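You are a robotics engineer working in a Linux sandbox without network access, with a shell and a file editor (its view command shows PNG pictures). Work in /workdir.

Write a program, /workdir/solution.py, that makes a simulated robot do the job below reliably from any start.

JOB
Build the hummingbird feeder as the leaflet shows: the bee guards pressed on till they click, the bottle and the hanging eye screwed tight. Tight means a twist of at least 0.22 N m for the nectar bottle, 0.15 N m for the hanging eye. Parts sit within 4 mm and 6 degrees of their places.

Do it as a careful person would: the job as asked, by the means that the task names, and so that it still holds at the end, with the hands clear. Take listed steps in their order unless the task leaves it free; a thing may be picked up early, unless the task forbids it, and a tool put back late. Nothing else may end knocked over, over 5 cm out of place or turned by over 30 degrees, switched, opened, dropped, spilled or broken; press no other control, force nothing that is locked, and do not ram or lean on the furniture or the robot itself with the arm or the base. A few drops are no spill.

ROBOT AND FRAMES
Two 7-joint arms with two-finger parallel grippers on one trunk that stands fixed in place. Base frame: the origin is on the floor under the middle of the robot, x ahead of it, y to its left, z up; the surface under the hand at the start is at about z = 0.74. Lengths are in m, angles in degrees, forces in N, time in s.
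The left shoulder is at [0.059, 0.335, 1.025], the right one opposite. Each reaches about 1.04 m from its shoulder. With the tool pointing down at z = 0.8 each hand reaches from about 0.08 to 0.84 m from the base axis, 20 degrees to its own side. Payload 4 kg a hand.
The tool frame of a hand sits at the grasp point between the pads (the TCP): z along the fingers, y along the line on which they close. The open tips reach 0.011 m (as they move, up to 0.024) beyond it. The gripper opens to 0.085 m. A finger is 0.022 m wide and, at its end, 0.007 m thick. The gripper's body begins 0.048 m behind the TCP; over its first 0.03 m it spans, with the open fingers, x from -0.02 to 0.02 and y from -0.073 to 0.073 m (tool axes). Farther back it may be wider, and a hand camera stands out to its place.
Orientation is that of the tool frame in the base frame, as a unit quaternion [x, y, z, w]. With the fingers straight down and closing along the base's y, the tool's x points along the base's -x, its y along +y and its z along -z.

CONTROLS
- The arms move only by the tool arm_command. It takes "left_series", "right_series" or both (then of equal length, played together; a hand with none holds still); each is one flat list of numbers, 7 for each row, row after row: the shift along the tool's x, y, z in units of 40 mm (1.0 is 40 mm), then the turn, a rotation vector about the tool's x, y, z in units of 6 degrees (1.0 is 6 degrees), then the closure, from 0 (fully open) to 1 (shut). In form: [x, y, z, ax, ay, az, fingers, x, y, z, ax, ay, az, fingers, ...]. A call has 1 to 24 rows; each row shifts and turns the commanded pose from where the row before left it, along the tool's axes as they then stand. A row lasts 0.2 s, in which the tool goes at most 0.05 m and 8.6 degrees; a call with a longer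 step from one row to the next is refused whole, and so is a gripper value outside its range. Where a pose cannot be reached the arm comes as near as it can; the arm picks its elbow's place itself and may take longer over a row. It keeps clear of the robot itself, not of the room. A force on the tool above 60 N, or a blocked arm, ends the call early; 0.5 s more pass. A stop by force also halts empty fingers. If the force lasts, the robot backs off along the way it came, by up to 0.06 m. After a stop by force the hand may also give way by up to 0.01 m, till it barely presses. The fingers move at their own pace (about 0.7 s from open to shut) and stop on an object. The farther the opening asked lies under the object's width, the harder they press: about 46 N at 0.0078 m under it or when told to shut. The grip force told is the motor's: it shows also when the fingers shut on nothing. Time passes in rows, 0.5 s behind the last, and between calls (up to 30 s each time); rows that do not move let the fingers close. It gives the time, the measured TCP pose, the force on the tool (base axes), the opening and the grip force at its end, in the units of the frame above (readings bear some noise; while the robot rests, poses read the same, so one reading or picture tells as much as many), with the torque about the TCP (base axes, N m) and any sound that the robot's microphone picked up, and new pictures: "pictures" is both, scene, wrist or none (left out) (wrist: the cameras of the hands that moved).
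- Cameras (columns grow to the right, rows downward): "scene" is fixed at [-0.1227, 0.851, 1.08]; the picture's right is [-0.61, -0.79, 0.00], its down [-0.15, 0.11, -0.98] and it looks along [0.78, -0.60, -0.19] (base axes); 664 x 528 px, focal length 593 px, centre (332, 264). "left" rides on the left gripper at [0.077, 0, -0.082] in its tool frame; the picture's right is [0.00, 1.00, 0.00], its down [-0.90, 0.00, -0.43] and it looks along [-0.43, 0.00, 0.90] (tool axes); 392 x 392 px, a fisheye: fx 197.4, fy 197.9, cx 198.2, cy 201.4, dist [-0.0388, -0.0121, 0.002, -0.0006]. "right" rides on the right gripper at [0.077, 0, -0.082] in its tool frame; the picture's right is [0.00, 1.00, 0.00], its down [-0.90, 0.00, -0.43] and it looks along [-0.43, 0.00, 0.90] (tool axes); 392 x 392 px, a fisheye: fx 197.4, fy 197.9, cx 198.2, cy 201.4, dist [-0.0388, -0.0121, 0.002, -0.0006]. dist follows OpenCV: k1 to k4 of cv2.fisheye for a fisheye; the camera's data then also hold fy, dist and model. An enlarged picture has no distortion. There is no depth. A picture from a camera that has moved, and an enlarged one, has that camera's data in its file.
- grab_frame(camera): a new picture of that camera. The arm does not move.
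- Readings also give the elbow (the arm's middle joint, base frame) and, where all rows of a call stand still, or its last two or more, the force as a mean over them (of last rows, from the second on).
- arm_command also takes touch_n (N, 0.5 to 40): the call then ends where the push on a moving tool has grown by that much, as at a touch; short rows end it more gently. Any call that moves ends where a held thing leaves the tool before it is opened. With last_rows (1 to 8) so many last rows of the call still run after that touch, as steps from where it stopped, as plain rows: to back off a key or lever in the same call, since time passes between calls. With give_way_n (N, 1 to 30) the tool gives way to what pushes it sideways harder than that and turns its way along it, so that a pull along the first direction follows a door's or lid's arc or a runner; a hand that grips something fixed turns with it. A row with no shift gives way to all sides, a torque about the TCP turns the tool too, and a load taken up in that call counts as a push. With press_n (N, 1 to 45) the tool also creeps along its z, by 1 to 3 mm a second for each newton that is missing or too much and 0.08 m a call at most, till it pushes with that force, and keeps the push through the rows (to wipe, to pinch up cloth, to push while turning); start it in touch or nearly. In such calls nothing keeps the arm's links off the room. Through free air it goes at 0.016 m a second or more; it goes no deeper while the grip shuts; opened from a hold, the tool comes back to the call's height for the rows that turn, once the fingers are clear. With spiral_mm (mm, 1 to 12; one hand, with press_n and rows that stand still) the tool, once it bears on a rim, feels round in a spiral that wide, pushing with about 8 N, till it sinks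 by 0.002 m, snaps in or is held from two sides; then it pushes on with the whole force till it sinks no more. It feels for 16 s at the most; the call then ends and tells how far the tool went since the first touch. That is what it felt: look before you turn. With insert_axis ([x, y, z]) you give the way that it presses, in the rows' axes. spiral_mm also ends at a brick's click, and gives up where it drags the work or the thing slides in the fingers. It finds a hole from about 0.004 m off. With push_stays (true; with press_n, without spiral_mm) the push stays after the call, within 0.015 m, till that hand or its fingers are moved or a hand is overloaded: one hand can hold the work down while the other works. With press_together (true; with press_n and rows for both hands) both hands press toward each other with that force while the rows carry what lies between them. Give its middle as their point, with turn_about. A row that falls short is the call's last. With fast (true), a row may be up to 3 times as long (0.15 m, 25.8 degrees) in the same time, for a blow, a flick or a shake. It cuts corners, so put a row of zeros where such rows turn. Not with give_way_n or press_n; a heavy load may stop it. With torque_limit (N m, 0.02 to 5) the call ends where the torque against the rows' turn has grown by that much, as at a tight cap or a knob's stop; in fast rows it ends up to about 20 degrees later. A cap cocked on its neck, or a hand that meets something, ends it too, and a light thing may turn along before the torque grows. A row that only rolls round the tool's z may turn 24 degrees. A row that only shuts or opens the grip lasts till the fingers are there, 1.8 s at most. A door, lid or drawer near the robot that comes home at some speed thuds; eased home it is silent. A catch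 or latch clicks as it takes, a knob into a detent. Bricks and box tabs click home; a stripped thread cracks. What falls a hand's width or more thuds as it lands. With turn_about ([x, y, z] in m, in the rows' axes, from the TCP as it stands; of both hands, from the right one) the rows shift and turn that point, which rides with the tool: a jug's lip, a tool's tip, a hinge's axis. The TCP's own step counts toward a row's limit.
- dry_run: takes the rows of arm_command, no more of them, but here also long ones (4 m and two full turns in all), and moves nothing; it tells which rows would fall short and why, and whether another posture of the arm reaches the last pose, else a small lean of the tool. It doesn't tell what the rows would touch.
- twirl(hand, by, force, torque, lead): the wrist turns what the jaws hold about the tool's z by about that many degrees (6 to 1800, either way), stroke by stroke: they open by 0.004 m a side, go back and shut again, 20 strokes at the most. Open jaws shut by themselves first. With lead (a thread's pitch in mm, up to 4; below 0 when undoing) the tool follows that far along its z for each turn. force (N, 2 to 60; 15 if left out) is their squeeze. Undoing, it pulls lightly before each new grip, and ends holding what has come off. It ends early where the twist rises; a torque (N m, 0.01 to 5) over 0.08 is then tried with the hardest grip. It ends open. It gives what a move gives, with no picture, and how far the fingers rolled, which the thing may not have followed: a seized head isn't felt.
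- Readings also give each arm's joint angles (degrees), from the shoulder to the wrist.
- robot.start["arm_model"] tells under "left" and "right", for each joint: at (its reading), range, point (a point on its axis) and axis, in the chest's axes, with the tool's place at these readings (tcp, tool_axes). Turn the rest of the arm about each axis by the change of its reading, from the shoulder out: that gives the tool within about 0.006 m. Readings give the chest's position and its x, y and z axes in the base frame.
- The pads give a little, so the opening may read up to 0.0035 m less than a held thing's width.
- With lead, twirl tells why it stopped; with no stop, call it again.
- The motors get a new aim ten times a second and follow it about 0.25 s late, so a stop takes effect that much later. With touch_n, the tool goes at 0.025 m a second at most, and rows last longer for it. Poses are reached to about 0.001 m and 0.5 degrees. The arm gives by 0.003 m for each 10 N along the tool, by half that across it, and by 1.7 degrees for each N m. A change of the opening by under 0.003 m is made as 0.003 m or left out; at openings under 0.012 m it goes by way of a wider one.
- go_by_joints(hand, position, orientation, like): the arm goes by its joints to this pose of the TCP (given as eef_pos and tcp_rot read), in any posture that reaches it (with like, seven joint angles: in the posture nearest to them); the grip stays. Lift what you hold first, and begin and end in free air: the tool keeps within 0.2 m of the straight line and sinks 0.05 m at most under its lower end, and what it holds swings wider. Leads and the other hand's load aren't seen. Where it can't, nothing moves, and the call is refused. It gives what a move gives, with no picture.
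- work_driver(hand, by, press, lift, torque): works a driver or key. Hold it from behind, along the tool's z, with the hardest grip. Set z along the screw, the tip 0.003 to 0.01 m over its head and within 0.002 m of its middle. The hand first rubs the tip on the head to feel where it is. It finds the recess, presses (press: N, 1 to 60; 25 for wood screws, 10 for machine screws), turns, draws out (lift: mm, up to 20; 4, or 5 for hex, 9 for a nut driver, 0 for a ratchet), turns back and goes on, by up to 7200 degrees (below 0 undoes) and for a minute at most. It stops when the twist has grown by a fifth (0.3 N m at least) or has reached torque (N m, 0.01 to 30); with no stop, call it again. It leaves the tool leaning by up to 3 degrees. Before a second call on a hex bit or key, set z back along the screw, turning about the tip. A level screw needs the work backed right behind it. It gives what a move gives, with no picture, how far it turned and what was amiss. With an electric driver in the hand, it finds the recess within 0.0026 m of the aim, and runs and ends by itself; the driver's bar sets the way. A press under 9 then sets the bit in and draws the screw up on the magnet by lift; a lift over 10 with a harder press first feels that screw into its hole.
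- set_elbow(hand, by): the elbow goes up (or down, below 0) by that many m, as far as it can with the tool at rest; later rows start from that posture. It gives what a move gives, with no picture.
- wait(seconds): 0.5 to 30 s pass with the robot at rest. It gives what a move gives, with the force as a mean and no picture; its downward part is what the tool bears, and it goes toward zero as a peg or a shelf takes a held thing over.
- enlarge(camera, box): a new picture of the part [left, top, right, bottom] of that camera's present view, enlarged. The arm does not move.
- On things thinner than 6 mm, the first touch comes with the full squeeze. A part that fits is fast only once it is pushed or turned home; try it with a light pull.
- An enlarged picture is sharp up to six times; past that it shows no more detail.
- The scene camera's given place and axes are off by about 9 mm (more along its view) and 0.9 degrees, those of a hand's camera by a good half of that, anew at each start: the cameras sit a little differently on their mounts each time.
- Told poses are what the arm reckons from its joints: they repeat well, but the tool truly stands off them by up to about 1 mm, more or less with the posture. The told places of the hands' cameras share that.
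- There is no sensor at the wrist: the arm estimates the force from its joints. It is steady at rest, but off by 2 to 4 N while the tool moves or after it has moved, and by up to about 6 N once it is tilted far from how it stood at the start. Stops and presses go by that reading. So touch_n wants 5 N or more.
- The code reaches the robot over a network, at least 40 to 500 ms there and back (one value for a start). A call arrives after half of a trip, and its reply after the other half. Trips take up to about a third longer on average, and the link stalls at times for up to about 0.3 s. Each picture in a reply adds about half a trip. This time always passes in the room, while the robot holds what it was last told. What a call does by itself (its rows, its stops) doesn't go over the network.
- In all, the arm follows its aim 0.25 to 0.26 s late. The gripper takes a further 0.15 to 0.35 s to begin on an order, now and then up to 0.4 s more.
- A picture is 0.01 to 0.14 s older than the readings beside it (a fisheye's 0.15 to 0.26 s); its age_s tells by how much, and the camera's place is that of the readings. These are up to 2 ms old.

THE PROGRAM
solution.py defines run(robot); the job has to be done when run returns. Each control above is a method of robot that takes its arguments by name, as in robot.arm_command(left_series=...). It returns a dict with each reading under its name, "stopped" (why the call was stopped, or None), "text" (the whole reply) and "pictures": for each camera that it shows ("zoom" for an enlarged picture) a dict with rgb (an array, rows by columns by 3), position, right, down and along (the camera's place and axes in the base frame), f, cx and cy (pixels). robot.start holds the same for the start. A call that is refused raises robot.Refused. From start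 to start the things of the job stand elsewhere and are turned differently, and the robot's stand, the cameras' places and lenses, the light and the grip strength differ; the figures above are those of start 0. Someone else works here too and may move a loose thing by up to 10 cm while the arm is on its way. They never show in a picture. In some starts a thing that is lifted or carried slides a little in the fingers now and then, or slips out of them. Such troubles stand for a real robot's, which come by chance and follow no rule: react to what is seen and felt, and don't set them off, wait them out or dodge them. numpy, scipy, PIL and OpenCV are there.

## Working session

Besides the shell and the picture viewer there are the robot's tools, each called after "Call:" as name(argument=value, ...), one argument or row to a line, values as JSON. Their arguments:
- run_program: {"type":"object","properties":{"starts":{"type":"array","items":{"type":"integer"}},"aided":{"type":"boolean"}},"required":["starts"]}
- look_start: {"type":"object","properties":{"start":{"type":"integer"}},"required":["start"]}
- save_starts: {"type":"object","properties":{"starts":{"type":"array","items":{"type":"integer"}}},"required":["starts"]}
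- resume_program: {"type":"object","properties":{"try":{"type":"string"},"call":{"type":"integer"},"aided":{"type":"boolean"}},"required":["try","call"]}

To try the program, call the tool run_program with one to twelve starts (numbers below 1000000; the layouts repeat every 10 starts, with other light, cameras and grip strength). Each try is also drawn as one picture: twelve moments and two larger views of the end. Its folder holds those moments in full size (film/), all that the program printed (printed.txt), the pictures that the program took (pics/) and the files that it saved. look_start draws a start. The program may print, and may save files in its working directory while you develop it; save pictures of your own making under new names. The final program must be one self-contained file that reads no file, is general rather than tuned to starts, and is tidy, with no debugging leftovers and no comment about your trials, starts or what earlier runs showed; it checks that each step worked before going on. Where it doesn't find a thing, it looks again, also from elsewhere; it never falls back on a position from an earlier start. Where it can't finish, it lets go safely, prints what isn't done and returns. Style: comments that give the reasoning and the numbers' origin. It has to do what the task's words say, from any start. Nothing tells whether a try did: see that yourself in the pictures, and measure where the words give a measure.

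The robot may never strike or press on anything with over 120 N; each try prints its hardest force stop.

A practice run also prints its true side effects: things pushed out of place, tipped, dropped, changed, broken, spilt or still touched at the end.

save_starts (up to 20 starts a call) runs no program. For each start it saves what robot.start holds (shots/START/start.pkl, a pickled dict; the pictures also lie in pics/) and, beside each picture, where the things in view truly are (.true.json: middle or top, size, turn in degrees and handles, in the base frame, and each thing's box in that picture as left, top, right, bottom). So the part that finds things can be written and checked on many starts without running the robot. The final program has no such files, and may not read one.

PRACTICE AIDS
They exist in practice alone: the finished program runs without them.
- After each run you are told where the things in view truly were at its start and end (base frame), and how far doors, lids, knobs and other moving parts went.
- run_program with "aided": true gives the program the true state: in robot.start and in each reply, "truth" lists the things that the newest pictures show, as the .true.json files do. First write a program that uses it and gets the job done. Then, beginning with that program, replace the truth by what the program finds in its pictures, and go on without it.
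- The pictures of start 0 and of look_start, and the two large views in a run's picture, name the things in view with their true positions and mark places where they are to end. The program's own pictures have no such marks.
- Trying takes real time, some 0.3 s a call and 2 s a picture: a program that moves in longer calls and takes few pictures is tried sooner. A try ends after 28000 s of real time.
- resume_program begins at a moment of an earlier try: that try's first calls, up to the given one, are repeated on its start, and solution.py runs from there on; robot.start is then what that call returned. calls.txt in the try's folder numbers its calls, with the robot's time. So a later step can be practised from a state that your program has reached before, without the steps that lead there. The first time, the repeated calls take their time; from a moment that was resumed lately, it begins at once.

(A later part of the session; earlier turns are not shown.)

```bash
cd /workdir; wc -l src/*; cat src/1_base.py src/2_shapes.py
```

```text
  114 src/1_base.py
  126 src/2_shapes.py
  298 src/3_vision.py
  251 src/4_room.py
  210 src/5_arm.py
  231 src/6_plan.py
  596 src/7_job.py
 1826 total
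"""Builds the hummingbird feeder in the leaflet's order.

The hand cameras find each part by its colour and fit its outline to it. The
part in the fingers and the place it goes to are measured in the same picture,
and every step is checked by eye or by feel before the next one begins.
Lengths are in m and angles in degrees, unless marked as mm.
"""
from contextlib import suppress
from dataclasses import dataclass, field
from functools import cached_property, lru_cache
from itertools import product

import cv2
import numpy as np
from scipy.spatial.transform import Rotation

MM = 1e-3
UP = np.array([0.0, 0.0, 1.0])
FLAT = np.array([1.0, 1.0, 0.0])


class Trouble(Exception):
    """A step did not go as planned; the job looks again and retries it."""


# ---------------------------------------------------------------- geometry

def spin(vector):
    """Rotation matrix of a rotation vector in degrees."""
    return cv2.Rodrigues(np.radians(np.asarray(vector, float)))[0]


def turn_of(R):
    """Rotation vector of a rotation matrix, in degrees."""
    return np.degrees(Rotation.from_matrix(R).as_rotvec())


def level(azimuth):
    """The level unit vector with that azimuth."""
    return np.array([np.cos(np.radians(azimuth)), np.sin(np.radians(azimuth)), 0.0])


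def azimuth(vector):
    return np.degrees(np.arctan2(vector[1], vector[0]))


def nearest(angle, to, period=360):
    """The angle plus that multiple of the period which brings it nearest to another."""
    return to + (angle - to + period / 2) % period - period / 2


def aim(side, tilt=0):
    """Tool axes with the camera towards the azimuth side and the fingers tilted that way from straight down."""
    return spin(UP * side) @ spin((0, -tilt, 0)) @ np.diag([1.0, -1.0, -1.0])


def swing(start, end):
    """The smallest rotation that takes one direction into another, as a rotation vector."""
    pivot = np.cross(start, end)
    sine = np.linalg.norm(pivot)
    return pivot * np.degrees(np.arctan2(sine, start @ end)) / max(sine, 1e-9)


def apart(a, b):
    """Distance as seen from above."""
    return float(np.hypot(a[0] - b[0], a[1] - b[1]))


def ramp(value, low, high):
    return np.clip((value - low) / (high - low), 0, 1)


@dataclass
class Pose:
    p: np.ndarray
    R: np.ndarray = field(default_factory=lambda: np.eye(3))

    def __matmul__(self, other):
        return Pose(self.p + self.R @ other.p, self.R @ other.R)

    def __add__(self, shift):
        return Pose(self.p + shift, self.R)

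    def __call__(self, points):
        return np.asarray(points) @ self.R.T + self.p

    def inverse(self):
        return Pose(-self.R.T @ self.p, self.R.T)

    def nudged(self, step):
        """Shifted by step[:3] and turned about its own origin by step[3:6], both in base axes."""
        return Pose(self.p + step[:3], spin(step[3:6]) @ self.R)

    def turned(self, vector, about):
        """Turned by that rotation vector about a point, both in the base frame."""
        return Pose(about + spin(vector) @ (self.p - about), spin(vector) @ self.R)

    def near(self, other, distance, angle):
        return np.linalg.norm(self.p - other.p) < distance and np.linalg.norm(turn_of(self.R.T @ other.R)) < angle

    @property
    def axis(self):
        return self.R[:, 2]

    @property
    def lean(self):
        """Angle between its z and the vertical."""
        return float(np.degrees(np.arccos(np.clip(self.R[2, 2], -1, 1))))

    @property
    def yaw(self):
        return azimuth(self.R[:, 0])


# ------------------------------------------------------------------ shapes
# Sizes in mm, measured on close pictures of the parts. A part's frame has its
# origin in the middle of its foot and z along its axis, as it sits on the feeder.

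def lathe(profile, at=(0, 0), sides=24):
    """Corners of a convex turned solid; the profile holds (radius, height) pairs."""
    angles = np.arange(sides) * 2 * np.pi / sides
    return np.array([[at[0] + r * np.cos(a), at[1] + r * np.sin(a), z]
                     for r, z in profile for a in angles]) * MM


def hoop(section, sides=32):
    """A ring with that cross-section, cut into convex wedges."""
    rims = lathe(section, sides=sides).reshape(len(section), sides, 3)
    return [np.vstack([rims[:, k - 1], rims[:, k]]) for k in range(sides)]


def box(xs, ys, zs):
    return np.array([[x, y, z] for x in xs for y in ys for z in zs]) * MM


def tube(radius, middle, height):
    """Cross-section of a round tube, for hoop()."""
    return [(middle + radius * np.cos(a), height + radius * np.sin(a)) for a in np.arange(12) * np.pi / 6]


def fives(radius):
    """Five places on a circle, the first one on the x axis."""
    return [radius * level(72 * k)[:2] for k in range(5)]


@dataclass
class Shape:
    solids: dict                                  # colour -> convex solids of that colour
    creases: list = field(default_factory=list)   # (x, y, z, radius): rims that show only by their shading
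    period: float = 0                             # it looks the same after this turn; 0 if it is round

    @cached_property
    def pieces(self):
        return [solid for solids in self.solids.values() for solid in solids]

    @cached_property
    def corners(self):
        return np.vstack(self.pieces)

    @cached_property
    def middle(self):
        heights = self.corners[:, 2] if self.solids else np.array(self.creases)[:, 2] * MM
        return UP * (heights.min() + heights.max()) / 2

    @cached_property
    def radius(self):
        return float(np.linalg.norm(self.corners - self.middle, axis=1).max())

    def resting(self, middle, floor, lean=0, yaw=0):
        """Its pose on a floor of that height, with its middle over that point and its axis leaning towards the yaw."""
        return self.lying_as(spin(UP * yaw) @ spin((0, lean, 0)), middle, floor)

    def lying_as(self, R, middle, floor):
        return Pose((middle - R @ self.middle) * FLAT + UP * (floor - (self.corners @ R[2]).min()), R)


def moved(solid, vector, at=(0, 0, 0)):
    return Pose(np.array(at) * MM, spin(vector))(solid)


TABLE = 0.74
DECK, DECK_RADIUS, POST_CIRCLE, RING_RADIUS = 0.030, 0.066, 0.046, 0.102

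# What the parts go over, with heights counted from the table.
POST = Shape({}, [(0, 0, 54, 3.0), (0, 0, 52.7, 3.9)])
NECK = Shape({}, [(0, 0, 50, 10.9), (0, 0, 50, 8.2)])
STUD = Shape({'yellow': [lathe([(3, 171), (3, 180), (2.4, 181)], sides=16)]})
POSTS = Shape({}, [(*at, 54, 3.0) for at in fives(46)] + NECK.creases, 72)

BASE = Shape({'red': [lathe([(72, 0), (73.9, 4), (73.9, 8)], sides=64), lathe([(13, 30), (13, 50)]),
                      lathe([(66, 8), (66, 26), (65, 29), (62, 30)], sides=64)]
              + [lathe([(4, 30), (4, 54)], at, 12) for at in fives(46)]},
             POSTS.creases, 72)
RING = Shape({'green': [lathe([(72.7, 0), (72.7, 14)], sides=48)] + hoop(tube(3.8, 97.8, 8), 40)
              + [moved(box((70, 97), (-4, 4), (4, 10)), UP * 72 * k) for k in range(5)]}, period=72)
GASKET = Shape({'black': hoop([(13.8, 0), (19.9, 0), (19.9, 6), (13.8, 6)])})
FLOWER = Shape({'white': [lathe([(9.6, 0), (9.6, 10)]), lathe([(15.4, 10.2), (12, 14)], sides=40)]
                + [lathe([(8.7, 11.15), (8.7, 14)], at) for at in fives(7.57)]}, [(0, 0, 14, 4.4)], 72)
GUARD = Shape({'yellow': [lathe([(7.6, 0), (7.6, 10.3), (7.1, 12), (4.3, 14), (1.5, 15)])]})
CAP = Shape({'red': [lathe([(18.8, 115)], sides=32)]})   # all that shows clearly of a standing bottle
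COLLAR = lathe([(22, 0), (22, 15.8)])
BOTTLE = Shape({'red': [COLLAR],
                'clear': [COLLAR, lathe([(12.7, 15.8), (29, 43.6), (29, 107.6), (27, 112), (20.5, 115)], sides=32)],
                'yellow': [lathe([(3, 115), (3, 145)], sides=12)]})
MOAT = Shape({'red': [lathe([(25, 0), (26.8, 20)], sides=40)]}, [(0, 0, 20, 23.65), (0, 0, 20, 7.95), (0, 0, 20, 3.6)])
EYE = Shape({'yellow': [lathe([(10.6, 0), (10.6, 9.3), (3, 14.6)])]
             + [moved(wedge, (0, 90, 0), (0, 0, 28)) for wedge in hoop(tube(2.6, 12.35, 0), 24)]}, period=180)


def fingertip(opening):
    """How far the tips stand beyond the TCP; the fingers swing on links 57 mm long."""
    return np.sqrt(0.05715 ** 2 - (min(opening, 0.086) / 2 - 0.0049) ** 2) - 0.0326


def hand_boxes(opening):
    """The fingers, their links and the palm at that opening, as (x, y, z) ranges in mm in the tool's frame."""
    y, z = opening / 2 / MM, fingertip(opening) / MM
    finger = [((-11, 11), (y + 0.5, y + 7.5), (z - 38, z)),
              ((-13.5, 13.5), (y + 7, y + 14), (z - 40, z - 13)),
              ((-19.5, 19.5), (y + 2, y + 31), (-50, z - 38))]
    wide = 64 + y / 4.7
    return (finger + [(xs, (-ys[1], -ys[0]), zs) for xs, ys, zs in finger]
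            + [((-20, 20), (-wide, wide), (-95, -48)), ((-37, 37), (-43, 43), (-145, -78))])


# Out of the camera's sight: the camera with its bracket, the plug opposite, and the wrist.
WRIST_BOXES = [((55, 99), (-22, 22), (-110, -66)), ((-66, -30), (-25, 25), (-140, -85)),
               ((30, 87), (-45, 45), (-185, -110)), ((-48, 48), (-48, 48), (-340, -145))]


@lru_cache
def hand_points(opening_mm):
    """Points about 8 mm apart on the surface of the hand and wrist, in the tool's frame."""
    clouds = []
    for ranges in hand_boxes(opening_mm * MM) + WRIST_BOXES:
        grid = np.stack(np.meshgrid(*[np.linspace(a, b, 2 + int((b - a) / 9)) for a, b in ranges]), -1).reshape(-1, 3)
        clouds.append(grid[np.any((grid == grid.min(axis=0)) | (grid == grid.max(axis=0)), axis=1)])
    return np.vstack(clouds) * MM
```

```bash
cd /workdir; cat src/3_vision.py
```

```text
# ------------------------------------------------------------------ vision

class View:
    """One picture of a hand camera, with the camera's corrected place."""

    def __init__(self, picture, tool, opening, mount):
        self.picture, self.tool, self.opening = picture, tool, opening
        self.size = np.array(picture['rgb'].shape[1::-1])
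        self.focal = np.array([picture['f'], picture.get('fy', picture['f'])])
        self.middle = np.array([picture['cx'], picture['cy']])
        self.lens = picture['dist'] if picture.get('model') == 'fisheye' else None
        self.mount(mount)
        self.smooth = cv2.GaussianBlur(picture['rgb'].astype(np.float32), (0, 0), 0.8)
        # Ratios of the channels hardly change in the hand's shadow. The 4 keeps noise in the dark small.
        log = np.log(self.smooth + 4)
        self.redness = log[..., 0] - log[..., 1]
        self.yellowness = log[..., 1] - log[..., 2]
        self.tints = {}

    def mount(self, error):
        """Corrects the told place of the camera by a shift and a turn in the tool's axes."""
        told = np.array([self.picture[name] for name in ('right', 'down', 'along')])
        self.eye = self.picture['position'] + self.tool.R @ error[:3]
        self.axes = told @ spin(self.tool.R @ error[3:]).T

    @cached_property
    def hidden(self):
        """Mask of what the hand covers, and of the dark corners round a fisheye picture."""
        mask = self.paint([box(*ranges) for ranges in hand_boxes(self.opening)], self.tool, 1)
        if self.lens is not None:
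            columns, rows = np.meshgrid(*map(np.arange, self.size))
            mask[np.hypot(columns - self.middle[0], rows - self.middle[1]) > 1.03 * self.focal[0]] = 1
        return mask

    def project(self, points):
        d = (np.asarray(points) - self.eye) @ self.axes.T
        if self.lens is None:
            return d[..., :2] / np.maximum(d[..., 2:], 0.005) * self.focal + self.middle
        side = np.linalg.norm(d[..., :2], axis=-1, keepdims=True) + 1e-12
        angle = np.arctan2(side, d[..., 2:])
        bent = angle * np.polyval([*self.lens[::-1], 1], angle ** 2)
        return d[..., :2] / side * bent * self.focal + self.middle

    def meet(self, pixel, height):
        """Where the ray through that pixel reaches that height."""
        flat = (np.asarray(pixel, float) - self.middle) / self.focal
        if self.lens is not None:
            flat = cv2.fisheye.undistortPoints(flat.reshape(1, 1, 2), np.eye(3), np.array(self.lens))[0, 0]
        ray = flat @ self.axes[:2] + self.axes[2]
        return self.eye + ray * (height - self.eye[2]) / min(ray[2], -1e-3)

    def scale(self, point):
        """Pixels per metre at that point."""
        step = self.project([point, point + self.axes[0] * MM, point + self.axes[1] * MM])
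        return float(np.linalg.norm(step[1:] - step[0], axis=1).mean() / MM)

    def tint(self, colour):
        """How well each pixel fits that colour: about 0 on wood, about 1 on the part."""
        if colour not in self.tints:
            # (redness, yellowness): wood (0.21, 0.48), white (0.05, 0.1), red (over 0.8, 0.05),
            # yellow and brass (0.3, over 1), green (under -0.2, 0.4), the bottle's wall (0.3, 0.15).
            a, b, rgb = self.redness, self.yellowness, self.smooth
            tint = {
                'red': lambda: (a - 0.4 * b - 0.15) / 0.5,
                'yellow': lambda: (b + 1.5 * np.minimum(a, 0) - 0.58) / 0.5,
                'green': lambda: (0.15 - a) / 0.35,
                'white': lambda: (0.44 - np.hypot(a - 0.05, b - 0.08)) / 0.3 * ramp(rgb[..., 2], 25, 45),
                'black': lambda: np.log(100 / (rgb[..., 0] + 8)) / 0.7,
                'clear': lambda: (0.42 - b) / 0.2,
                'wood': lambda: (0.24 - np.hypot(a - 0.22, (b - 0.52) * 0.8)) / 0.1,
                'shade': lambda: np.log(rgb @ [0.5, 1, 1] + 50) / 0.1,
            }[colour]().astype(np.float32)
            self.tints[colour] = tint if colour in ('shade', 'black') else np.clip(tint, -0.2, 1.6)
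        return self.tints[colour]

    def patches(self, colour):
        """Masks of the connected patches that are clearly of that colour."""
        a, b = self.redness, self.yellowness
        mask = {
            'red': lambda: self.tint('red') > 0.7,
            'yellow': lambda: self.tint('yellow') > 0.5,
            'green': lambda: (a < -0.02) & (b > 0.25),
            'white': lambda: (self.tint('white') > 0.85) & (a < 0.15) & (self.smooth[..., 0] > 60),
            'black': lambda: (self.tint('black') > 0.6) & (np.abs(a) < 0.25) & (b < 0.36),
            'clear': lambda: (b < 0.3) & (a > 0.14) & (a < 0.7),
        }[colour]() & (self.hidden == 0)
        mask = mask.astype(np.uint8)
        if colour == 'clear':   # the blurred rim of every red thing has this colour too
            mask = cv2.morphologyEx(mask, cv2.MORPH_OPEN, np.ones((4, 4), np.uint8))
        count, labels, stats, _ = cv2.connectedComponentsWithStats(cv2.dilate(mask, np.ones((3, 3), np.uint8)))
        return [(labels == k) & (mask > 0) for k in range(1, count) if stats[k, cv2.CC_STAT_AREA] >= 45]

    def paint(self, solids, pose, grow=0):
        """Mask of the solids at that pose, grown by so many pixels."""
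        mask = np.zeros(self.size[::-1], np.uint8)
        for solid in solids:
            hull = cv2.convexHull(np.clip(self.project(pose(solid)) * 16, -1e5, 1e5).astype(np.int32))
            cv2.fillConvexPoly(mask, hull, 1, shift=4)
        return cv2.dilate(mask, np.ones((2 * grow + 1,) * 2, np.uint8)) if grow else mask

    def hide(self, shape, pose):
        """Leaves a part in the fingers out of all later searches in this picture."""
        own = np.any([self.tint(colour) > 0.3 for colour in shape.solids], axis=0)
        self.hidden |= cv2.dilate(self.paint(shape.pieces, pose, 3) & own, np.ones((5, 5), np.uint8))

    def sees(self, pixels):
        """Whether these pixels lie in the picture and are not hidden by the hand."""
        inside = np.all((pixels > 2) & (pixels < self.size - 3), axis=-1)
        return inside & (pick(self.hidden, pixels) == 0)


def pick(image, pixels):
    """The image's values at the nearest pixels."""
    column = np.clip(np.rint(pixels[..., 0]).astype(int), 0, image.shape[1] - 1)
    row = np.clip(np.rint(pixels[..., 1]).astype(int), 0, image.shape[0] - 1)
    return image[row, column]


@dataclass
class Contour:
    colour: str
    points: np.ndarray     # in the part's frame
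    pixels: np.ndarray
    normals: np.ndarray    # in the picture, pointing out of the part

    def __getitem__(self, keep):
        return Contour(self.colour, self.points[keep], self.pixels[keep], self.normals[keep])


def outline(view, shape, pose, spacing=4.0):
    """The visible silhouette of each colour of the shape, and its creases, as points about so many pixels apart."""
    groups = [(colour, solids, True) for colour, solids in shape.solids.items()]
    if shape.creases:
        groups.append(('shade', [lathe([(r, z)], (x, y), 32) for x, y, z, r in shape.creases], False))
    contours = []
    for colour, solids, merge in groups:
        ends = []
        for solid in solids:
            order = cv2.convexHull(view.project(pose(solid)).astype(np.float32), returnPoints=False)[:, 0]
            ends.append(np.stack([solid[order], solid[np.roll(order, -1)]], axis=1))
        ends = np.concatenate(ends)
        sides = np.diff(view.project(pose(ends)), axis=1)[:, 0]
        length = np.clip(np.linalg.norm(sides, axis=1), 1e-6, 500)
        run = np.cumsum(length)
        along = np.arange(spacing / 2, run[-1], spacing)
        side = np.searchsorted(run, along)
        share = ((run[side] - along) / length[side])[:, None]
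        points = ends[side, 0] * share + ends[side, 1] * (1 - share)
        normals = sides[side, ::-1] * [1, -1] / length[side, None]
        contour = Contour(colour, points, view.project(pose(points)), normals)
        keep = view.sees(contour.pixels)
        if merge and len(solids) > 1:
            keep &= pick(view.paint(solids, pose), contour.pixels + 1.6 * normals) == 0
        if keep.any():
            contours.append(contour[keep])
    return contours


def drop(view, contour, pixels, gap):
    """How clearly the contour's colour ends at these pixels, from 0 to 1; a crease counts either way round."""
    tint, step = view.tint(contour.colour), gap * contour.normals[:, None]
    change = pick(tint, pixels - step) - pick(tint, pixels + step)
    return np.clip(np.abs(change) if contour.colour == 'shade' else change, 0, 1)


def slide(view, contours, reach):
    """The shift in the picture, up to so many pixels, at which the contours fit best, and how well."""
    every = max(1, sum(len(c.pixels) for c in contours) // 150)
    thin = [c[::every] for c in contours]
    shift = np.zeros(2)
    while True:   # from coarse to fine
        gap = max(1.2, reach / 10)
        steps = np.arange(-int(reach / gap), int(reach / gap) + 1) * gap
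        shifts = np.stack(np.meshgrid(steps, steps), axis=-1).reshape(-1, 2)
        score = np.concatenate([drop(view, c, c.pixels[:, None] + shift + shifts, max(gap, 1.5)) for c in thin]).mean(0)
        best = np.argmax(score - 0.02 * np.linalg.norm(shifts, axis=1) / max(reach, 1))
        shift, reach = shift + shifts[best], 2 * gap
        if gap < 1.6:
            return shift, score[best]


def find_edges(view, contour, reach):
    """For each contour point: how far along its normal the nearest clear edge lies, and how clear it is."""
    steps = np.arange(-np.ceil(reach) - 2, np.ceil(reach) + 3)
    where = (contour.pixels[:, None] + steps[:, None] * contour.normals[:, None]).astype(np.float32)
    profile = cv2.remap(view.tint(contour.colour), where[..., 0], where[..., 1], cv2.INTER_LINEAR,
                        borderMode=cv2.BORDER_REPLICATE)
    fall, steps = profile[:, :-2] - profile[:, 2:], steps[1:-1]
    if contour.colour == 'shade':
        fall = np.abs(fall)
    peak = (fall[:, 1:-1] >= fall[:, :-2]) & (fall[:, 1:-1] >= fall[:, 2:])
    merit = peak * np.sqrt(np.maximum(fall[:, 1:-1], 0)) * np.exp(-0.5 * (steps[1:-1] / reach) ** 2)
    best = 1 + np.argmax(merit, axis=1)
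    left, top, right = (fall[np.arange(len(fall)), best + k] for k in (-1, 0, 1))
    offset = steps[best] + np.clip(0.5 * (right - left) / np.maximum(2 * top - left - right, 1e-3), -1, 1)
    return offset, ramp(top, 0.12, 0.45) * (top >= np.maximum(left, right))


@dataclass
class Edges:
    """Edges found in one view, with the points of the shape that they belong to."""
    view: View
    points: np.ndarray
    pixels: np.ndarray
    normals: np.ndarray
    weight: np.ndarray

    def miss(self, pose):
        """Pixels by which each edge lies outside the shape at that pose."""
        return np.sum((self.pixels - self.view.project(pose(self.points))) * self.normals, axis=1)


def gather(view, contours, found):
    """Joins the contours with the (offset, weight) found for each."""
    return Edges(view, np.concatenate([c.points for c in contours]),
                 np.concatenate([c.pixels + offset[:, None] * c.normals for c, (offset, _) in zip(contours, found)]),
                 np.concatenate([c.normals for c in contours]), np.concatenate([weight for _, weight in found]))


def settle(miss, weight, spread, start, tolerance):
    """Robust least squares: the values near zero, within their spreads, for which miss(values) is least.

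    Neighbouring edge points err together, so all of them count as 25 readings good to half a pixel.
    """
    values, free = np.array(start, float), np.flatnonzero(spread)
    base = miss(values)
    slopes = np.stack([(miss(values + 0.01 * spread * (np.arange(len(spread)) == k)) - base) / 0.01
                       for k in free], axis=1)
    change = np.zeros(len(free))
    for round_ in range(5):
        left = base + slopes @ change
        trust = weight / (1 + (left / (tolerance * (3 if round_ < 2 else 1))) ** 2) ** 2 * 100 / len(weight)
        change = np.linalg.solve(slopes.T @ (slopes * trust[:, None]) + np.eye(len(free)),
                                 -slopes.T @ (base * trust) - values[free] / spread[free])
    values[free] += change * spread[free]
    return values


@dataclass
class Fit:
    pose: Pose
    support: float = 0.0   # share of the visible outline on which an edge was found
    seen: int = 0          # points of the outline that are in view
    edges: Edges = None


def fit(view, shape, guess, reach, turns=(0,), spread=None):
    """Fits the shape to the picture, up to reach from the guess and trying these turns about the vertical.

    spread tells how freely it may shift and turn (base axes). By default it keeps its height and lean.
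    """
    if spread is None:
        spread = [0.02, 0.02, 0, 0, 0, 15 if shape.period or guess.lean > 20 else 0]
    spread = np.append(spread, 0.7)   # last: pixels by which blur fattens the whole outline
    scale = view.scale(guess(shape.middle))
    tried = []
    for turn in turns:
        pose = guess.turned(UP * turn, guess(shape.middle))
        contours = outline(view, shape, pose, 6.0)
        if contours:
            tried.append((*slide(view, contours, reach * scale), pose, contours))
    if not tried:
        return Fit(guess)
    shift, _, start, contours = max(tried, key=lambda entry: entry[1])
    edges = gather(view, contours, [(c.normals @ shift, np.ones(len(c.pixels))) for c in contours])
    values = np.zeros(7)
    # A part that may turn can be off by some degrees yet, which moves its far ends most.
    first = 2.5 + (0.07 * np.ptp(edges.pixels, axis=0).max() / 2 if spread[3:6].any() else 0)
    for search in (None, first, (first + 2) / 2, 2.0):
        if search:
            contours = outline(view, shape, start.nudged(values))
            if not contours:
                return Fit(guess)
            edges = gather(view, contours, [find_edges(view, c, search) for c in contours])
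        values = settle(lambda v: edges.miss(start.nudged(v)) - v[6], edges.weight, spread, values,
                        search / 2 if search else 100)
    pose = start.nudged(values)
    close = np.abs(edges.miss(pose) - values[6]) < max(1.2, 0.35 * MM * scale)
    return Fit(pose, float(np.mean(close * edges.weight)), len(close), edges)


def calibrate(sightings, pose, mount):
    """The camera's mount error and the part's pose that explain the edges in all views of one upright part."""
    # The mounts are off by some 5 mm and half a degree; the part stands on the table.
    spread = np.array([0.006] * 3 + [0.7] * 3 + [0.02, 0.02, 0, 0, 0, 10, 0.7])

    def miss(values):
        for edges in sightings:
            edges.view.mount(values[:6])
        return np.concatenate([edges.miss(pose.nudged(values[6:12])) - values[12] for edges in sightings])

    weight = np.concatenate([edges.weight for edges in sightings]) * len(sightings)
    values = np.append(mount, np.zeros(7))
    for tolerance in (100, 3, 1):
        values = settle(miss, weight, spread, values, tolerance)
    return values[:6], pose.nudged(values[6:12]), float(np.median(np.abs(miss(values))))
```

```bash
cd /workdir; cat src/4_room.py
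```

```text
# ------------------------------------------------------ parts on the table

@dataclass(frozen=True)
class Grip:
    """One way to hold a part, in mm."""
    at: float           # height on the part's axis at which the pads bear
    depth: float        # how far under that point their lowest corner goes
    width: float        # the opening on the part
    wide: float         # the opening that goes round it
    tight: float        # the opening asked to hold it
    aside: float = 0    # a ring is taken by its wall, this far from its axis
    first: float = 0    # the camera stands at this angle to the part's x ...
    step: float = 15    # ... plus a multiple of this
    tilts: tuple = (28, 36, 20, 10, 0)   # best first: at 28 the camera looks straight down on the part's place


@dataclass(frozen=True)
class Fitting:
    """How a part goes on the feeder, in mm; the heights are those of its foot over the table."""
    spigot: Shape       # what it goes over
    top: float          # the top of that
    entered: float      # under this height it has gone over it, and does not stand on its rim
    seat: float
    clear: float        # it is measured at this height ...
    short: float        # ... and this far short of its place, so that the camera sees both
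    release: float      # the opening that lets go of it without touching its neighbours
    pace: float = 4     # it is lowered by this much a row; a narrow hole wants time to centre it


@dataclass(eq=False)
class Kind:
    name: str
    shape: Shape
    colour: str         # the patch of colour by which it is found
    count: int
    leans: tuple        # the leans at which it comes to rest, the likeliest first
    fitting: Fitting = None
    upright: Grip = None
    lying: Grip = None
    anchor: Grip = None   # holds the whole feeder by it, from the side

    def face(self, pose):
        """What can be seen of it from above at that pose."""
        return CAP if self.shape is BOTTLE and pose.lean < 20 else self.shape


# Hollow plastic and rubber are squeezed by 2 to 3 mm, solid parts as hard as the hand can.
BASE_KIND = Kind('feeder base', BASE, 'red', 1, (0,), anchor=Grip(46, 5, 26, 34, 20, tilts=(20, 10, 28, 36)))
RING_KIND = Kind('perch ring', RING, 'green', 1, (0,), Fitting(POSTS, 30, 12, 8, 62, 0, 20),
                 Grip(8, 5, 7.6, 22, 0, 97.8, 18, 36, (0, 10, 20, 28)))
GASKET_KIND = Kind('gasket', GASKET, 'black', 1, (0,), Fitting(NECK, 50, 56, 30, 64, 30, 18),
                   Grip(4.5, 3.3, 11.6, 20, 8, 13.9, tilts=(0, 10, 20, 28)))
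FLOWER_KIND = Kind('flower', FLOWER, 'white', 5, (0, 180, 60), Fitting(POST, 54, 34, 30, 63, 22, 38),
                   Grip(12, 8, 31, 45, 28, 0, 18, 36), Grip(12, 8, 31, 45, 28))
GUARD_KIND = Kind('bee guard', GUARD, 'yellow', 5, (0, 90, 155), Fitting(POST, 54, 48.5, 44.5, 63, 22, 25, 2.5),
                  Grip(9, 6.3, 15.2, 30, 0), Grip(11, 6.5, 15.2, 30, 0), Grip(6.2, 4.2, 15.2, 28, 0, tilts=(70, 60)))
BOTTLE_KIND = Kind('nectar bottle', BOTTLE, 'clear', 1, (90, 0), Fitting(NECK, 50, 46, 36, 70, 50, 72),
                   Grip(100, 10, 58, 78, 0, tilts=(0,)), Grip(80, 17, 58, 80, 0), Grip(48, 4.4, 58, 78, 0, tilts=(80, 70, 60)))
MOAT_KIND = Kind('ant moat', MOAT, 'red', 1, (0, 180, 85), Fitting(STUD, 181, 155, 151, 190, 40, 70),
                 Grip(15, 10, 53, 70, 50), Grip(13, 10, 53, 70, 50))
EYE_KIND = Kind('hanging eye', EYE, 'yellow', 1, (105, 0), Fitting(STUD, 181, 177, 171, 190, 20, 42, 2.5),
                Grip(28, 10, 5.2, 24, 0, 0, 90, 180, (0,)), Grip(28, 4.8, 29.9, 48, 26))
KINDS = [BOTTLE_KIND, BASE_KIND, RING_KIND, MOAT_KIND, EYE_KIND, GUARD_KIND, FLOWER_KIND, GASKET_KIND]


@dataclass(eq=False)
class Part:
    kind: Kind
    pose: Pose
    sharpness: float = 0   # pixels per metre in the picture that gave its pose
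    seat: Pose = None      # its pose on the base, once it is there
    wound: float = 0       # how far it has been screwed on
    done: bool = False     # checked, and clicked or tight if it has to be

    @property
    def middle(self):
        return self.pose(self.kind.shape.middle)

    @property
    def points(self):
        return self.pose(self.kind.shape.corners)

    @property
    def floor(self):
        return self.points[:, 2].min()


def identify(view, kind, pixel, floor, reach, best=Fit(None)):
    """Fits that kind of part round that pixel, in whichever of its resting poses suits best."""
    shape = kind.shape
    for lean in kind.leans:
        if best.support > 0.75:
            break
        guess = shape.resting(view.meet(pixel, shape.resting(UP, floor, lean)(shape.middle)[2]), floor, lean)
        if lean % 180:
            turns = np.arange(0, 360, 15)
        else:
            turns = np.arange(-0.5, 0.5, 1 / 12) * shape.period if shape.period else (0,)
        found = fit(view, kind.face(guess), guess, reach, turns)
        if found.support > best.support + 0.08:   # an unlikelier pose has to be clearly better
            best = found
    return best


class Room:
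    """The table as the cameras saw it: its top, the leaflet and the parts."""
    CELL, CORNER, CELLS = 0.0025, np.array([0.25, -0.7]), np.array([380, 660])

    def __init__(self):
        self.forget()

    def forget(self):
        self.parts = []
        self.wood = np.zeros(self.CELLS // 4, bool)
        self.paper = np.zeros(self.CELLS // 4, bool)
        self.top = np.zeros(self.CELLS, np.uint8)
        self.fixed = np.full(self.CELLS, TABLE, np.float32)

    def loose(self, kind=None):
        return [part for part in self.parts if part.seat is None and kind in (None, part.kind)]

    def mounted(self, *kinds):
        return [part for part in self.parts if part.seat is not None and part.kind in kinds]

    def one(self, kind):
        """The best-seen part of that kind, if there is any."""
        found = [part for part in self.parts if part.kind is kind]
        return max(found, key=lambda part: (part.seat is not None, part.sharpness), default=None)

    def cells(self, points):
        index = np.clip(((points[..., :2] - self.CORNER) / self.CELL).astype(int), 0, self.CELLS - 1)
        return index[..., 0], index[..., 1]

    def grid(self, every):
        """The middles of squares that many cells wide, on the table."""
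        xs, ys = (self.CORNER[k] + self.CELL * every * (np.arange(self.CELLS[k] // every) + 0.5) for k in (0, 1))
        return np.stack(np.meshgrid(xs, ys, [TABLE], indexing='ij'), axis=-1)[:, :, 0]

    def chart(self, view):
        """Adds a view from high up to the map of the table top and the leaflet."""
        pixels = view.project(self.grid(4))
        seen = view.sees(pixels)
        self.wood |= seen & (pick(view.tint('wood'), pixels) > 0.5)
        self.paper |= seen & (pick(view.tint('white'), pixels) > 0.7) & (pick(view.smooth[..., 1], pixels) > 100)
        solid = cv2.morphologyEx(self.wood.astype(np.uint8), cv2.MORPH_OPEN, np.ones((3, 3), np.uint8))
        top = np.zeros_like(solid)
        if solid.any():
            cv2.fillConvexPoly(top, cv2.convexHull(cv2.findNonZero(solid)), 1)
        # The leaflet is the one white thing wider than 19 cm. It is 0.26 m high and leans back at 60 to 65 degrees.
        paper = cv2.morphologyEx((self.paper & ~self.wood).astype(np.uint8), cv2.MORPH_CLOSE, np.ones((3, 3), np.uint8))
        paper = np.maximum.accumulate(cv2.morphologyEx(paper & top, cv2.MORPH_OPEN, np.ones((3, 19), np.uint8)), axis=0)
        height = np.minimum(2.2 * 4 * self.CELL * np.cumsum(paper, axis=0), 0.28)
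        self.fixed = (TABLE + np.kron(height, np.ones((4, 4)))).astype(np.float32)
        self.top = np.kron(top, np.ones((4, 4), np.uint8))

    def relief(self, margin, parts):
        """Height of the leaflet and of these parts over each cell, spread sideways by the margin."""
        heights = self.fixed.copy()
        solids = [part.pose(solid) for part in parts for solid in part.kind.shape.pieces]
        for solid in sorted(solids, key=lambda corners: corners[:, 2].max()):
            hull = cv2.convexHull(((solid[:, 1::-1] - self.CORNER[::-1]) / self.CELL * 8 - 4).astype(np.int32))
            cv2.fillConvexPoly(heights, hull, float(solid[:, 2].max()) + 2 * MM, shift=3)
        width = 2 * int(round(margin / self.CELL)) + 1
        return cv2.dilate(heights, cv2.getStructuringElement(cv2.MORPH_ELLIPSE, (width, width)))

    def headroom(self, relief, points):
        """How far the points stay above the relief."""
        return float((points[:, 2] - relief[self.cells(points)]).min())

    def others(self, *parts):
        return [part for part in self.parts if part not in parts]

    def move_base(self, pose):
        self.one(BASE_KIND).pose = pose
        for part in self.parts:
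            if part.seat is not None:
                part.pose = pose @ part.seat

    def notice(self, view, held=None):
        """Brings the list of loose parts up to date from that view."""
        wood = view.tint('wood') > 0.5
        bare = wood & (view.tint('black') < 0)
        for part in self.loose():
            scale = view.scale(part.middle)
            if part is not held and scale > 600 and view.sees(view.project(part.points)).all():
                if bare[view.paint(part.kind.shape.pieces, part.pose, int(0.006 * scale)) > 0].mean() > 0.96:
                    self.parts.remove(part)   # it is no longer where it was
        for colour in dict.fromkeys(kind.colour for kind in KINDS):
            for patch in view.patches(colour):
                if not self.explains(view, patch, colour, held):
                    self.add(self.recognise(view, patch, colour, wood), held)

    def explains(self, view, patch, colour, held):
        """Whether a known part covers the patch, and another look at it would tell nothing new."""
        pixel = np.argwhere(patch).mean(axis=0)[::-1]
        for part in self.parts:
            scale, shape = view.scale(part.middle), part.kind.shape
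            if np.linalg.norm(view.project(part.middle) - pixel) > 1.5 * shape.radius * scale:
                continue
            sharper = part.kind.colour == colour and part.seat is None and scale > 1.4 * part.sharpness
            if (part is held or not sharper) and (colour in shape.solids or part.kind is BOTTLE_KIND):
                if view.paint(shape.pieces, part.pose, 1 + int(3 * MM * scale))[patch].mean() > 0.85:
                    return True
        return False

    def recognise(self, view, patch, colour, wood):
        """The part that shows as that patch, if any."""
        hull = cv2.convexHull(cv2.findNonZero(patch.astype(np.uint8)))
        filled = cv2.fillConvexPoly(np.zeros(patch.shape, np.uint8), hull, 1)
        pixel = np.argwhere(filled).mean(axis=0)[::-1]
        base, floor = self.one(BASE_KIND), TABLE
        if base and colour in ('white', 'yellow', 'black'):
            if apart(view.meet(pixel, TABLE + DECK + 0.006), base.pose.p) < DECK_RADIUS:
                floor += DECK
        place = view.meet(pixel, floor + 0.01)
        scale = view.scale(place)
        # Wood round the patch tells a part from its picture on the leaflet and from things on the floor.
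        border = (cv2.dilate(filled, np.ones((11, 11), np.uint8)) > filled) & (view.hidden == 0)
        if floor == TABLE and (not border.any() or wood[border].mean() < 0.25 or self.fixed[self.cells(place)] > 0.8):
            return None
        best, best_score = None, 0.33
        for kind in KINDS:
            # Under 14 pixels across, a guard cannot be told from the eye's nut.
            if kind.colour != colour or 2 * kind.shape.radius * scale < 14 or scale < 280:
                continue
            nominal = view.paint(kind.shape.pieces, kind.shape.resting(place, floor, kind.leans[0])).sum()
            if not 0.4 < filled.sum() / max(nominal, 1) < 2.6:
                continue
            found = identify(view, kind, pixel, floor, 0.3 * kind.shape.radius + 0.002)
            if found.pose and view.sees(view.project(found.pose(kind.shape.corners))).mean() > 0.7:
                covered = view.paint(kind.shape.pieces, found.pose, 1)[patch].mean()
                coloured = np.mean(view.tint(colour)[view.paint(kind.shape.solids[colour], found.pose) > 0] > 0.35)
                score = found.support * covered ** 2 * min(1, coloured / 0.7) ** 2
                if score > best_score:
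                    best, best_score = Part(kind, found.pose, scale), score
        return best

    def add(self, new, held):
        """Enters a sighting, as the part that was known at that place if there is one."""
        if new is None or len(self.mounted(new.kind)) == new.kind.count:
            return
        for part in self.parts:
            near = max(0.015, 0.6 * new.kind.shape.radius)
            if part.kind is new.kind and apart(part.middle, new.middle) < near:
                better = new.sharpness > 0.7 * part.sharpness or apart(part.middle, new.middle) > 0.008
                if better and part.seat is None and part is not held:
                    part.pose, part.sharpness = new.pose, new.sharpness
                return
        self.parts.append(new)
```

```bash
cd /workdir; cat src/5_arm.py
```

```text
# -------------------------------------------------------------------- arms

class Link:
    """Passes calls to the robot and keeps its latest readings and the sounds heard."""

    def __init__(self, robot):
        self.robot, self.readings, self.sounds = robot, robot.start, ''

    def call(self, control, **arguments):
        try:
            reply = getattr(self.robot, control)(**arguments)
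        except self.robot.Refused as refusal:
            raise Trouble(f'{control} was refused: {refusal}') from None
        if 'clock' in reply:
            self.readings = reply
        self.sounds += ''.join(line for line in reply['text'].splitlines() if line.startswith('heard'))
        return reply


class Arm:
    """One arm with its hand and camera."""
    UPPER_ARM, FOREARM, HAND = 0.4208, 0.3144, 0.3095   # between the joints of robot.start['arm_model']
    FULL_OPENING = 0.0855

    def __init__(self, link, name):
        self.link, self.name = link, name
        self.side = 1 if name == 'left' else -1
        self.shoulder = np.array([0.059, 0.335 * self.side, 1.025])
        self.goal = self.pose        # rows are steps from the commanded pose, so it is reckoned along
        self.asked = self.FULL_OPENING
        self.load = self.hold = None   # the part in the fingers, and its pose in the tool's frame
        self.grasp = None              # how the fingers are set round a part, until they are clear of it again
        self.mount = np.zeros(6)
        self.fisheye = View(link.readings['pictures'][name], self.pose, self.opening, self.mount)

    def read(self, name):
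        return np.array(self.link.readings[f'{self.name}_{name}'], float)

    @property
    def pose(self):
        return Pose(self.read('eef_pos'), Rotation.from_quat(self.read('tcp_rot')).as_matrix())

    @property
    def opening(self):
        return float(self.read('opening'))

    @property
    def twist(self):
        """The angle of the last joint."""
        return self.read('joint angles')[6]

    def holds(self, grip):
        """Whether the fingers press on something that wide; the pads give by up to 3.5 mm."""
        return self.read('finger_force') > 4 and -4 < self.opening / MM - grip.width < 3

    def cloud(self):
        """Points on the hand and on its load, in the tool's frame."""
        points = hand_points(round(max(self.opening, self.asked) / MM))
        return np.vstack([points, self.hold(self.load.kind.shape.corners)]) if self.load else points

    def heading(self, point):
        return azimuth(point - self.shoulder)

    def posture(self, pose):
        """With the elbow up: the wrist's place and its three joint angles, counted as on the left arm."""
        wrist = pose.p - self.HAND * pose.axis
        span = np.linalg.norm(wrist - self.shoulder)
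        bend = np.arccos(min(1, max(-1, (self.FOREARM ** 2 + span ** 2 - self.UPPER_ARM ** 2)
                                    / (2 * self.FOREARM * span))))
        pitch = np.degrees(np.arccos((wrist[2] - self.shoulder[2]) / span) + bend)
        M = spin((0, -pitch, 0)) @ spin(-UP * self.heading(wrist)) @ pose.R * [-1, -1, 1]
        j6 = np.copysign(np.degrees(np.arccos(min(1, max(-1, M[2, 2])))), M[0, 2])
        # In a straight wrist only the sum of joints 5 and 7 counts.
        j5 = np.degrees(np.arctan(M[1, 2] / (M[0, 2] or 1e-9))) * min(1, abs(j6) / 20)
        twist = np.degrees(np.arctan2(M[1, 0] - M[0, 1], M[0, 0] + M[1, 1]))
        return wrist, j5, j6, nearest(twist - j5, 0)

    def strain(self, *poses):
        """0 if all poses are easy, 1 at the edge of what the arm can do, infinite beyond it."""
        ease = 1
        for pose in poses:
            wrist, j5, j6, j7 = self.posture(pose)
            span = np.linalg.norm(wrist - self.shoulder)
            # The arm is straight at 0.735 m, joints 6 and 7 end at 117 and 175, and the trunk has to be cleared.
            ease = min(ease, (0.722 - span) / 0.08, (span - 0.3) / 0.06, (110 - abs(j6)) / 25,
                       (160 - max(abs(j7), abs(j5 + j7))) / 70,
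                       (np.hypot(*wrist[:2]) - 0.29) / 0.06, (self.side * wrist[1] + 0.25) / 0.1)
            if ease < 0:
                return np.inf
        return 1 - ease

    def between(self, start, end):
        """Poses a row apart from start to end, rolling the way that the wrist can go."""
        ends = []
        for pose in (start, end):
            wrist, j5, _, j7 = self.posture(pose)
            lean = swing(-UP, pose.axis)
            roll = nearest(azimuth((spin(-lean) @ pose.R)[:, 0]), self.heading(wrist) - j5 - j7)
            ends.append(np.array([*pose.p, *lean[:2], roll]))
        change = ends[1] - ends[0]
        count = int(max(np.linalg.norm(change[:3]) / 0.042, np.linalg.norm(change[3:]) / 7.5)) + 1
        return [Pose(x[:3], spin((x[3], x[4], 0)) @ aim(x[5])) for x in np.linspace(*ends, count + 1)]

    def rows(self, poses, step=0.048, turn=8.4):
        """The rows, each a shift and a turn, that lead from the commanded pose through these."""
        rows = []
        for start, end in zip([self.goal, *poses], poses):
            move = start.inverse() @ end
            vector = turn_of(move.R)
            count = int(max(np.linalg.norm(move.p) / step, np.linalg.norm(vector) / turn)) + 1
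            rows += [np.append(spin(-vector * k / count) @ move.p, vector) / count for k in range(count)]
        return rows

    def series(self, rows):
        closure = 1 - self.asked / self.FULL_OPENING
        units = [0.04] * 3 + [6] * 3
        return {f'{self.name}_series': [round(float(x), 6) for row in rows for x in (*(row / units), closure)]}

    def reaches(self, poses):
        """Whether the arm, from its present posture, can follow these poses."""
        every = len(poses) // 22 + 1
        rows = self.rows(poses[::-every][::-1], 4, 360)
        return 'fall short' not in self.link.call('dry_run', **self.series(rows))['text']

    def play(self, rows, **options):
        """Plays the rows, and tells whether the touch asked for ended them."""
        for first in range(0, len(rows), 24):
            start, some = self.goal, rows[first:first + 24]
            reply = self.link.call('arm_command', **self.series(some), **options)
            for row in some:
                self.goal = self.goal @ Pose(row[:3], spin(row[3:]))
            if reply['stopped'] and "on the row's line" in reply['stopped']:
                line = self.goal.p - start.p
                self.goal = Pose(start.p + line * (line @ (self.pose.p - start.p)) / (line @ line), self.goal.R)
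                return True
            if reply['stopped'] or 'out of reach' in reply['text']:
                self.goal = self.pose
                raise Trouble(reply['stopped'] or f'the {self.name} hand fell short')
        return False

    def glide(self, *poses, step=0.048):
        """Moves through free air. The next move makes up for the error that friction leaves in this one."""
        self.play(self.rows(poses, step) + [np.zeros(6)])
        if not self.goal.near(self.pose, 0.008, 4):
            self.relax()
            raise Trouble(f'the {self.name} hand was held up')
        self.goal = self.pose

    def feel(self, end, slack, step=0.0049):
        """Goes to the pose until it touches something, and tells whether it came within the slack of it.

        The force estimate is off by up to 4 N on the move, so a touch that comes too early is tried twice.
        """
        line = end.p - self.goal.p
        for _ in range(2):
            self.play(self.rows([end], step), touch_n=6)
            if (end.p - self.pose.p) @ line < slack * np.linalg.norm(line):
                return True
        return False

    def push(self, shift):
        """Shifts the commanded pose; against something firm the arm gives, by about 1 mm for 1.4 N."""
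        self.play(self.rows([self.goal + shift]))

    def relax(self):
        """Takes all force off the tool, so that it does not jump when the fingers open."""
        self.play(self.rows([self.pose]))

    def roll(self, by, lead=0.0, rate=23):
        """Turns about the tool's z, by so much a row at the most, following a thread of that pitch."""
        count = int(abs(by) / rate) + 1
        self.play([np.array([0, 0, lead * by / 360, 0, 0, by]) / count] * count)

    def grip(self, opening):
        self.asked = opening
        self.play([np.zeros(6)])

    def jump(self, pose):
        """Goes to the pose by the joints, into the posture with the elbow up."""
        wrist, j5, j6, j7 = self.posture(pose)
        like = [-self.side * self.heading(wrist), 30, 0, 90, self.side * j5, j6, self.side * j7]
        reply = self.link.call('go_by_joints', hand=self.name, position=pose.p.tolist(), like=[float(x) for x in like],
                               orientation=Rotation.from_matrix(pose.R).as_quat().tolist())
        self.goal = self.pose if reply['stopped'] else pose
        if reply['stopped']:
            raise Trouble(reply['stopped'])

    def viewpoint(self, point, side, tilt, distance):
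        """The tool's pose from which the camera looks straight at the point."""
        R = aim(side, tilt)
        return Pose(point - R @ (np.array([0.077, 0, -0.082]) + distance * np.array([-0.43, 0, 0.9])), R)

    def picture(self, box=None):
        """A new view from this hand: the whole fisheye picture, or that box of it enlarged."""
        if box is None:
            picture = self.link.call('grab_frame', camera=self.name)['pictures'][self.name]
        else:
            picture = self.link.call('enlarge', camera=self.name, box=[int(x) for x in box])['pictures']['zoom']
        return View(picture, self.pose, self.opening, self.mount)

    def look(self, point, radius):
        """A view of that ball, enlarged if it lies within 50 degrees of the lens's axis."""
        self.fisheye.mount(self.mount)
        point = (self.fisheye.tool @ self.pose.inverse())(point)
        pixel, half = self.fisheye.project(point), max(radius * self.fisheye.scale(point), 28)
        if np.linalg.norm(pixel - self.fisheye.middle) + 1.2 * half > 170:
            return self.picture()
        return self.picture(np.rint([*(pixel - half), *(pixel + half)]))
```

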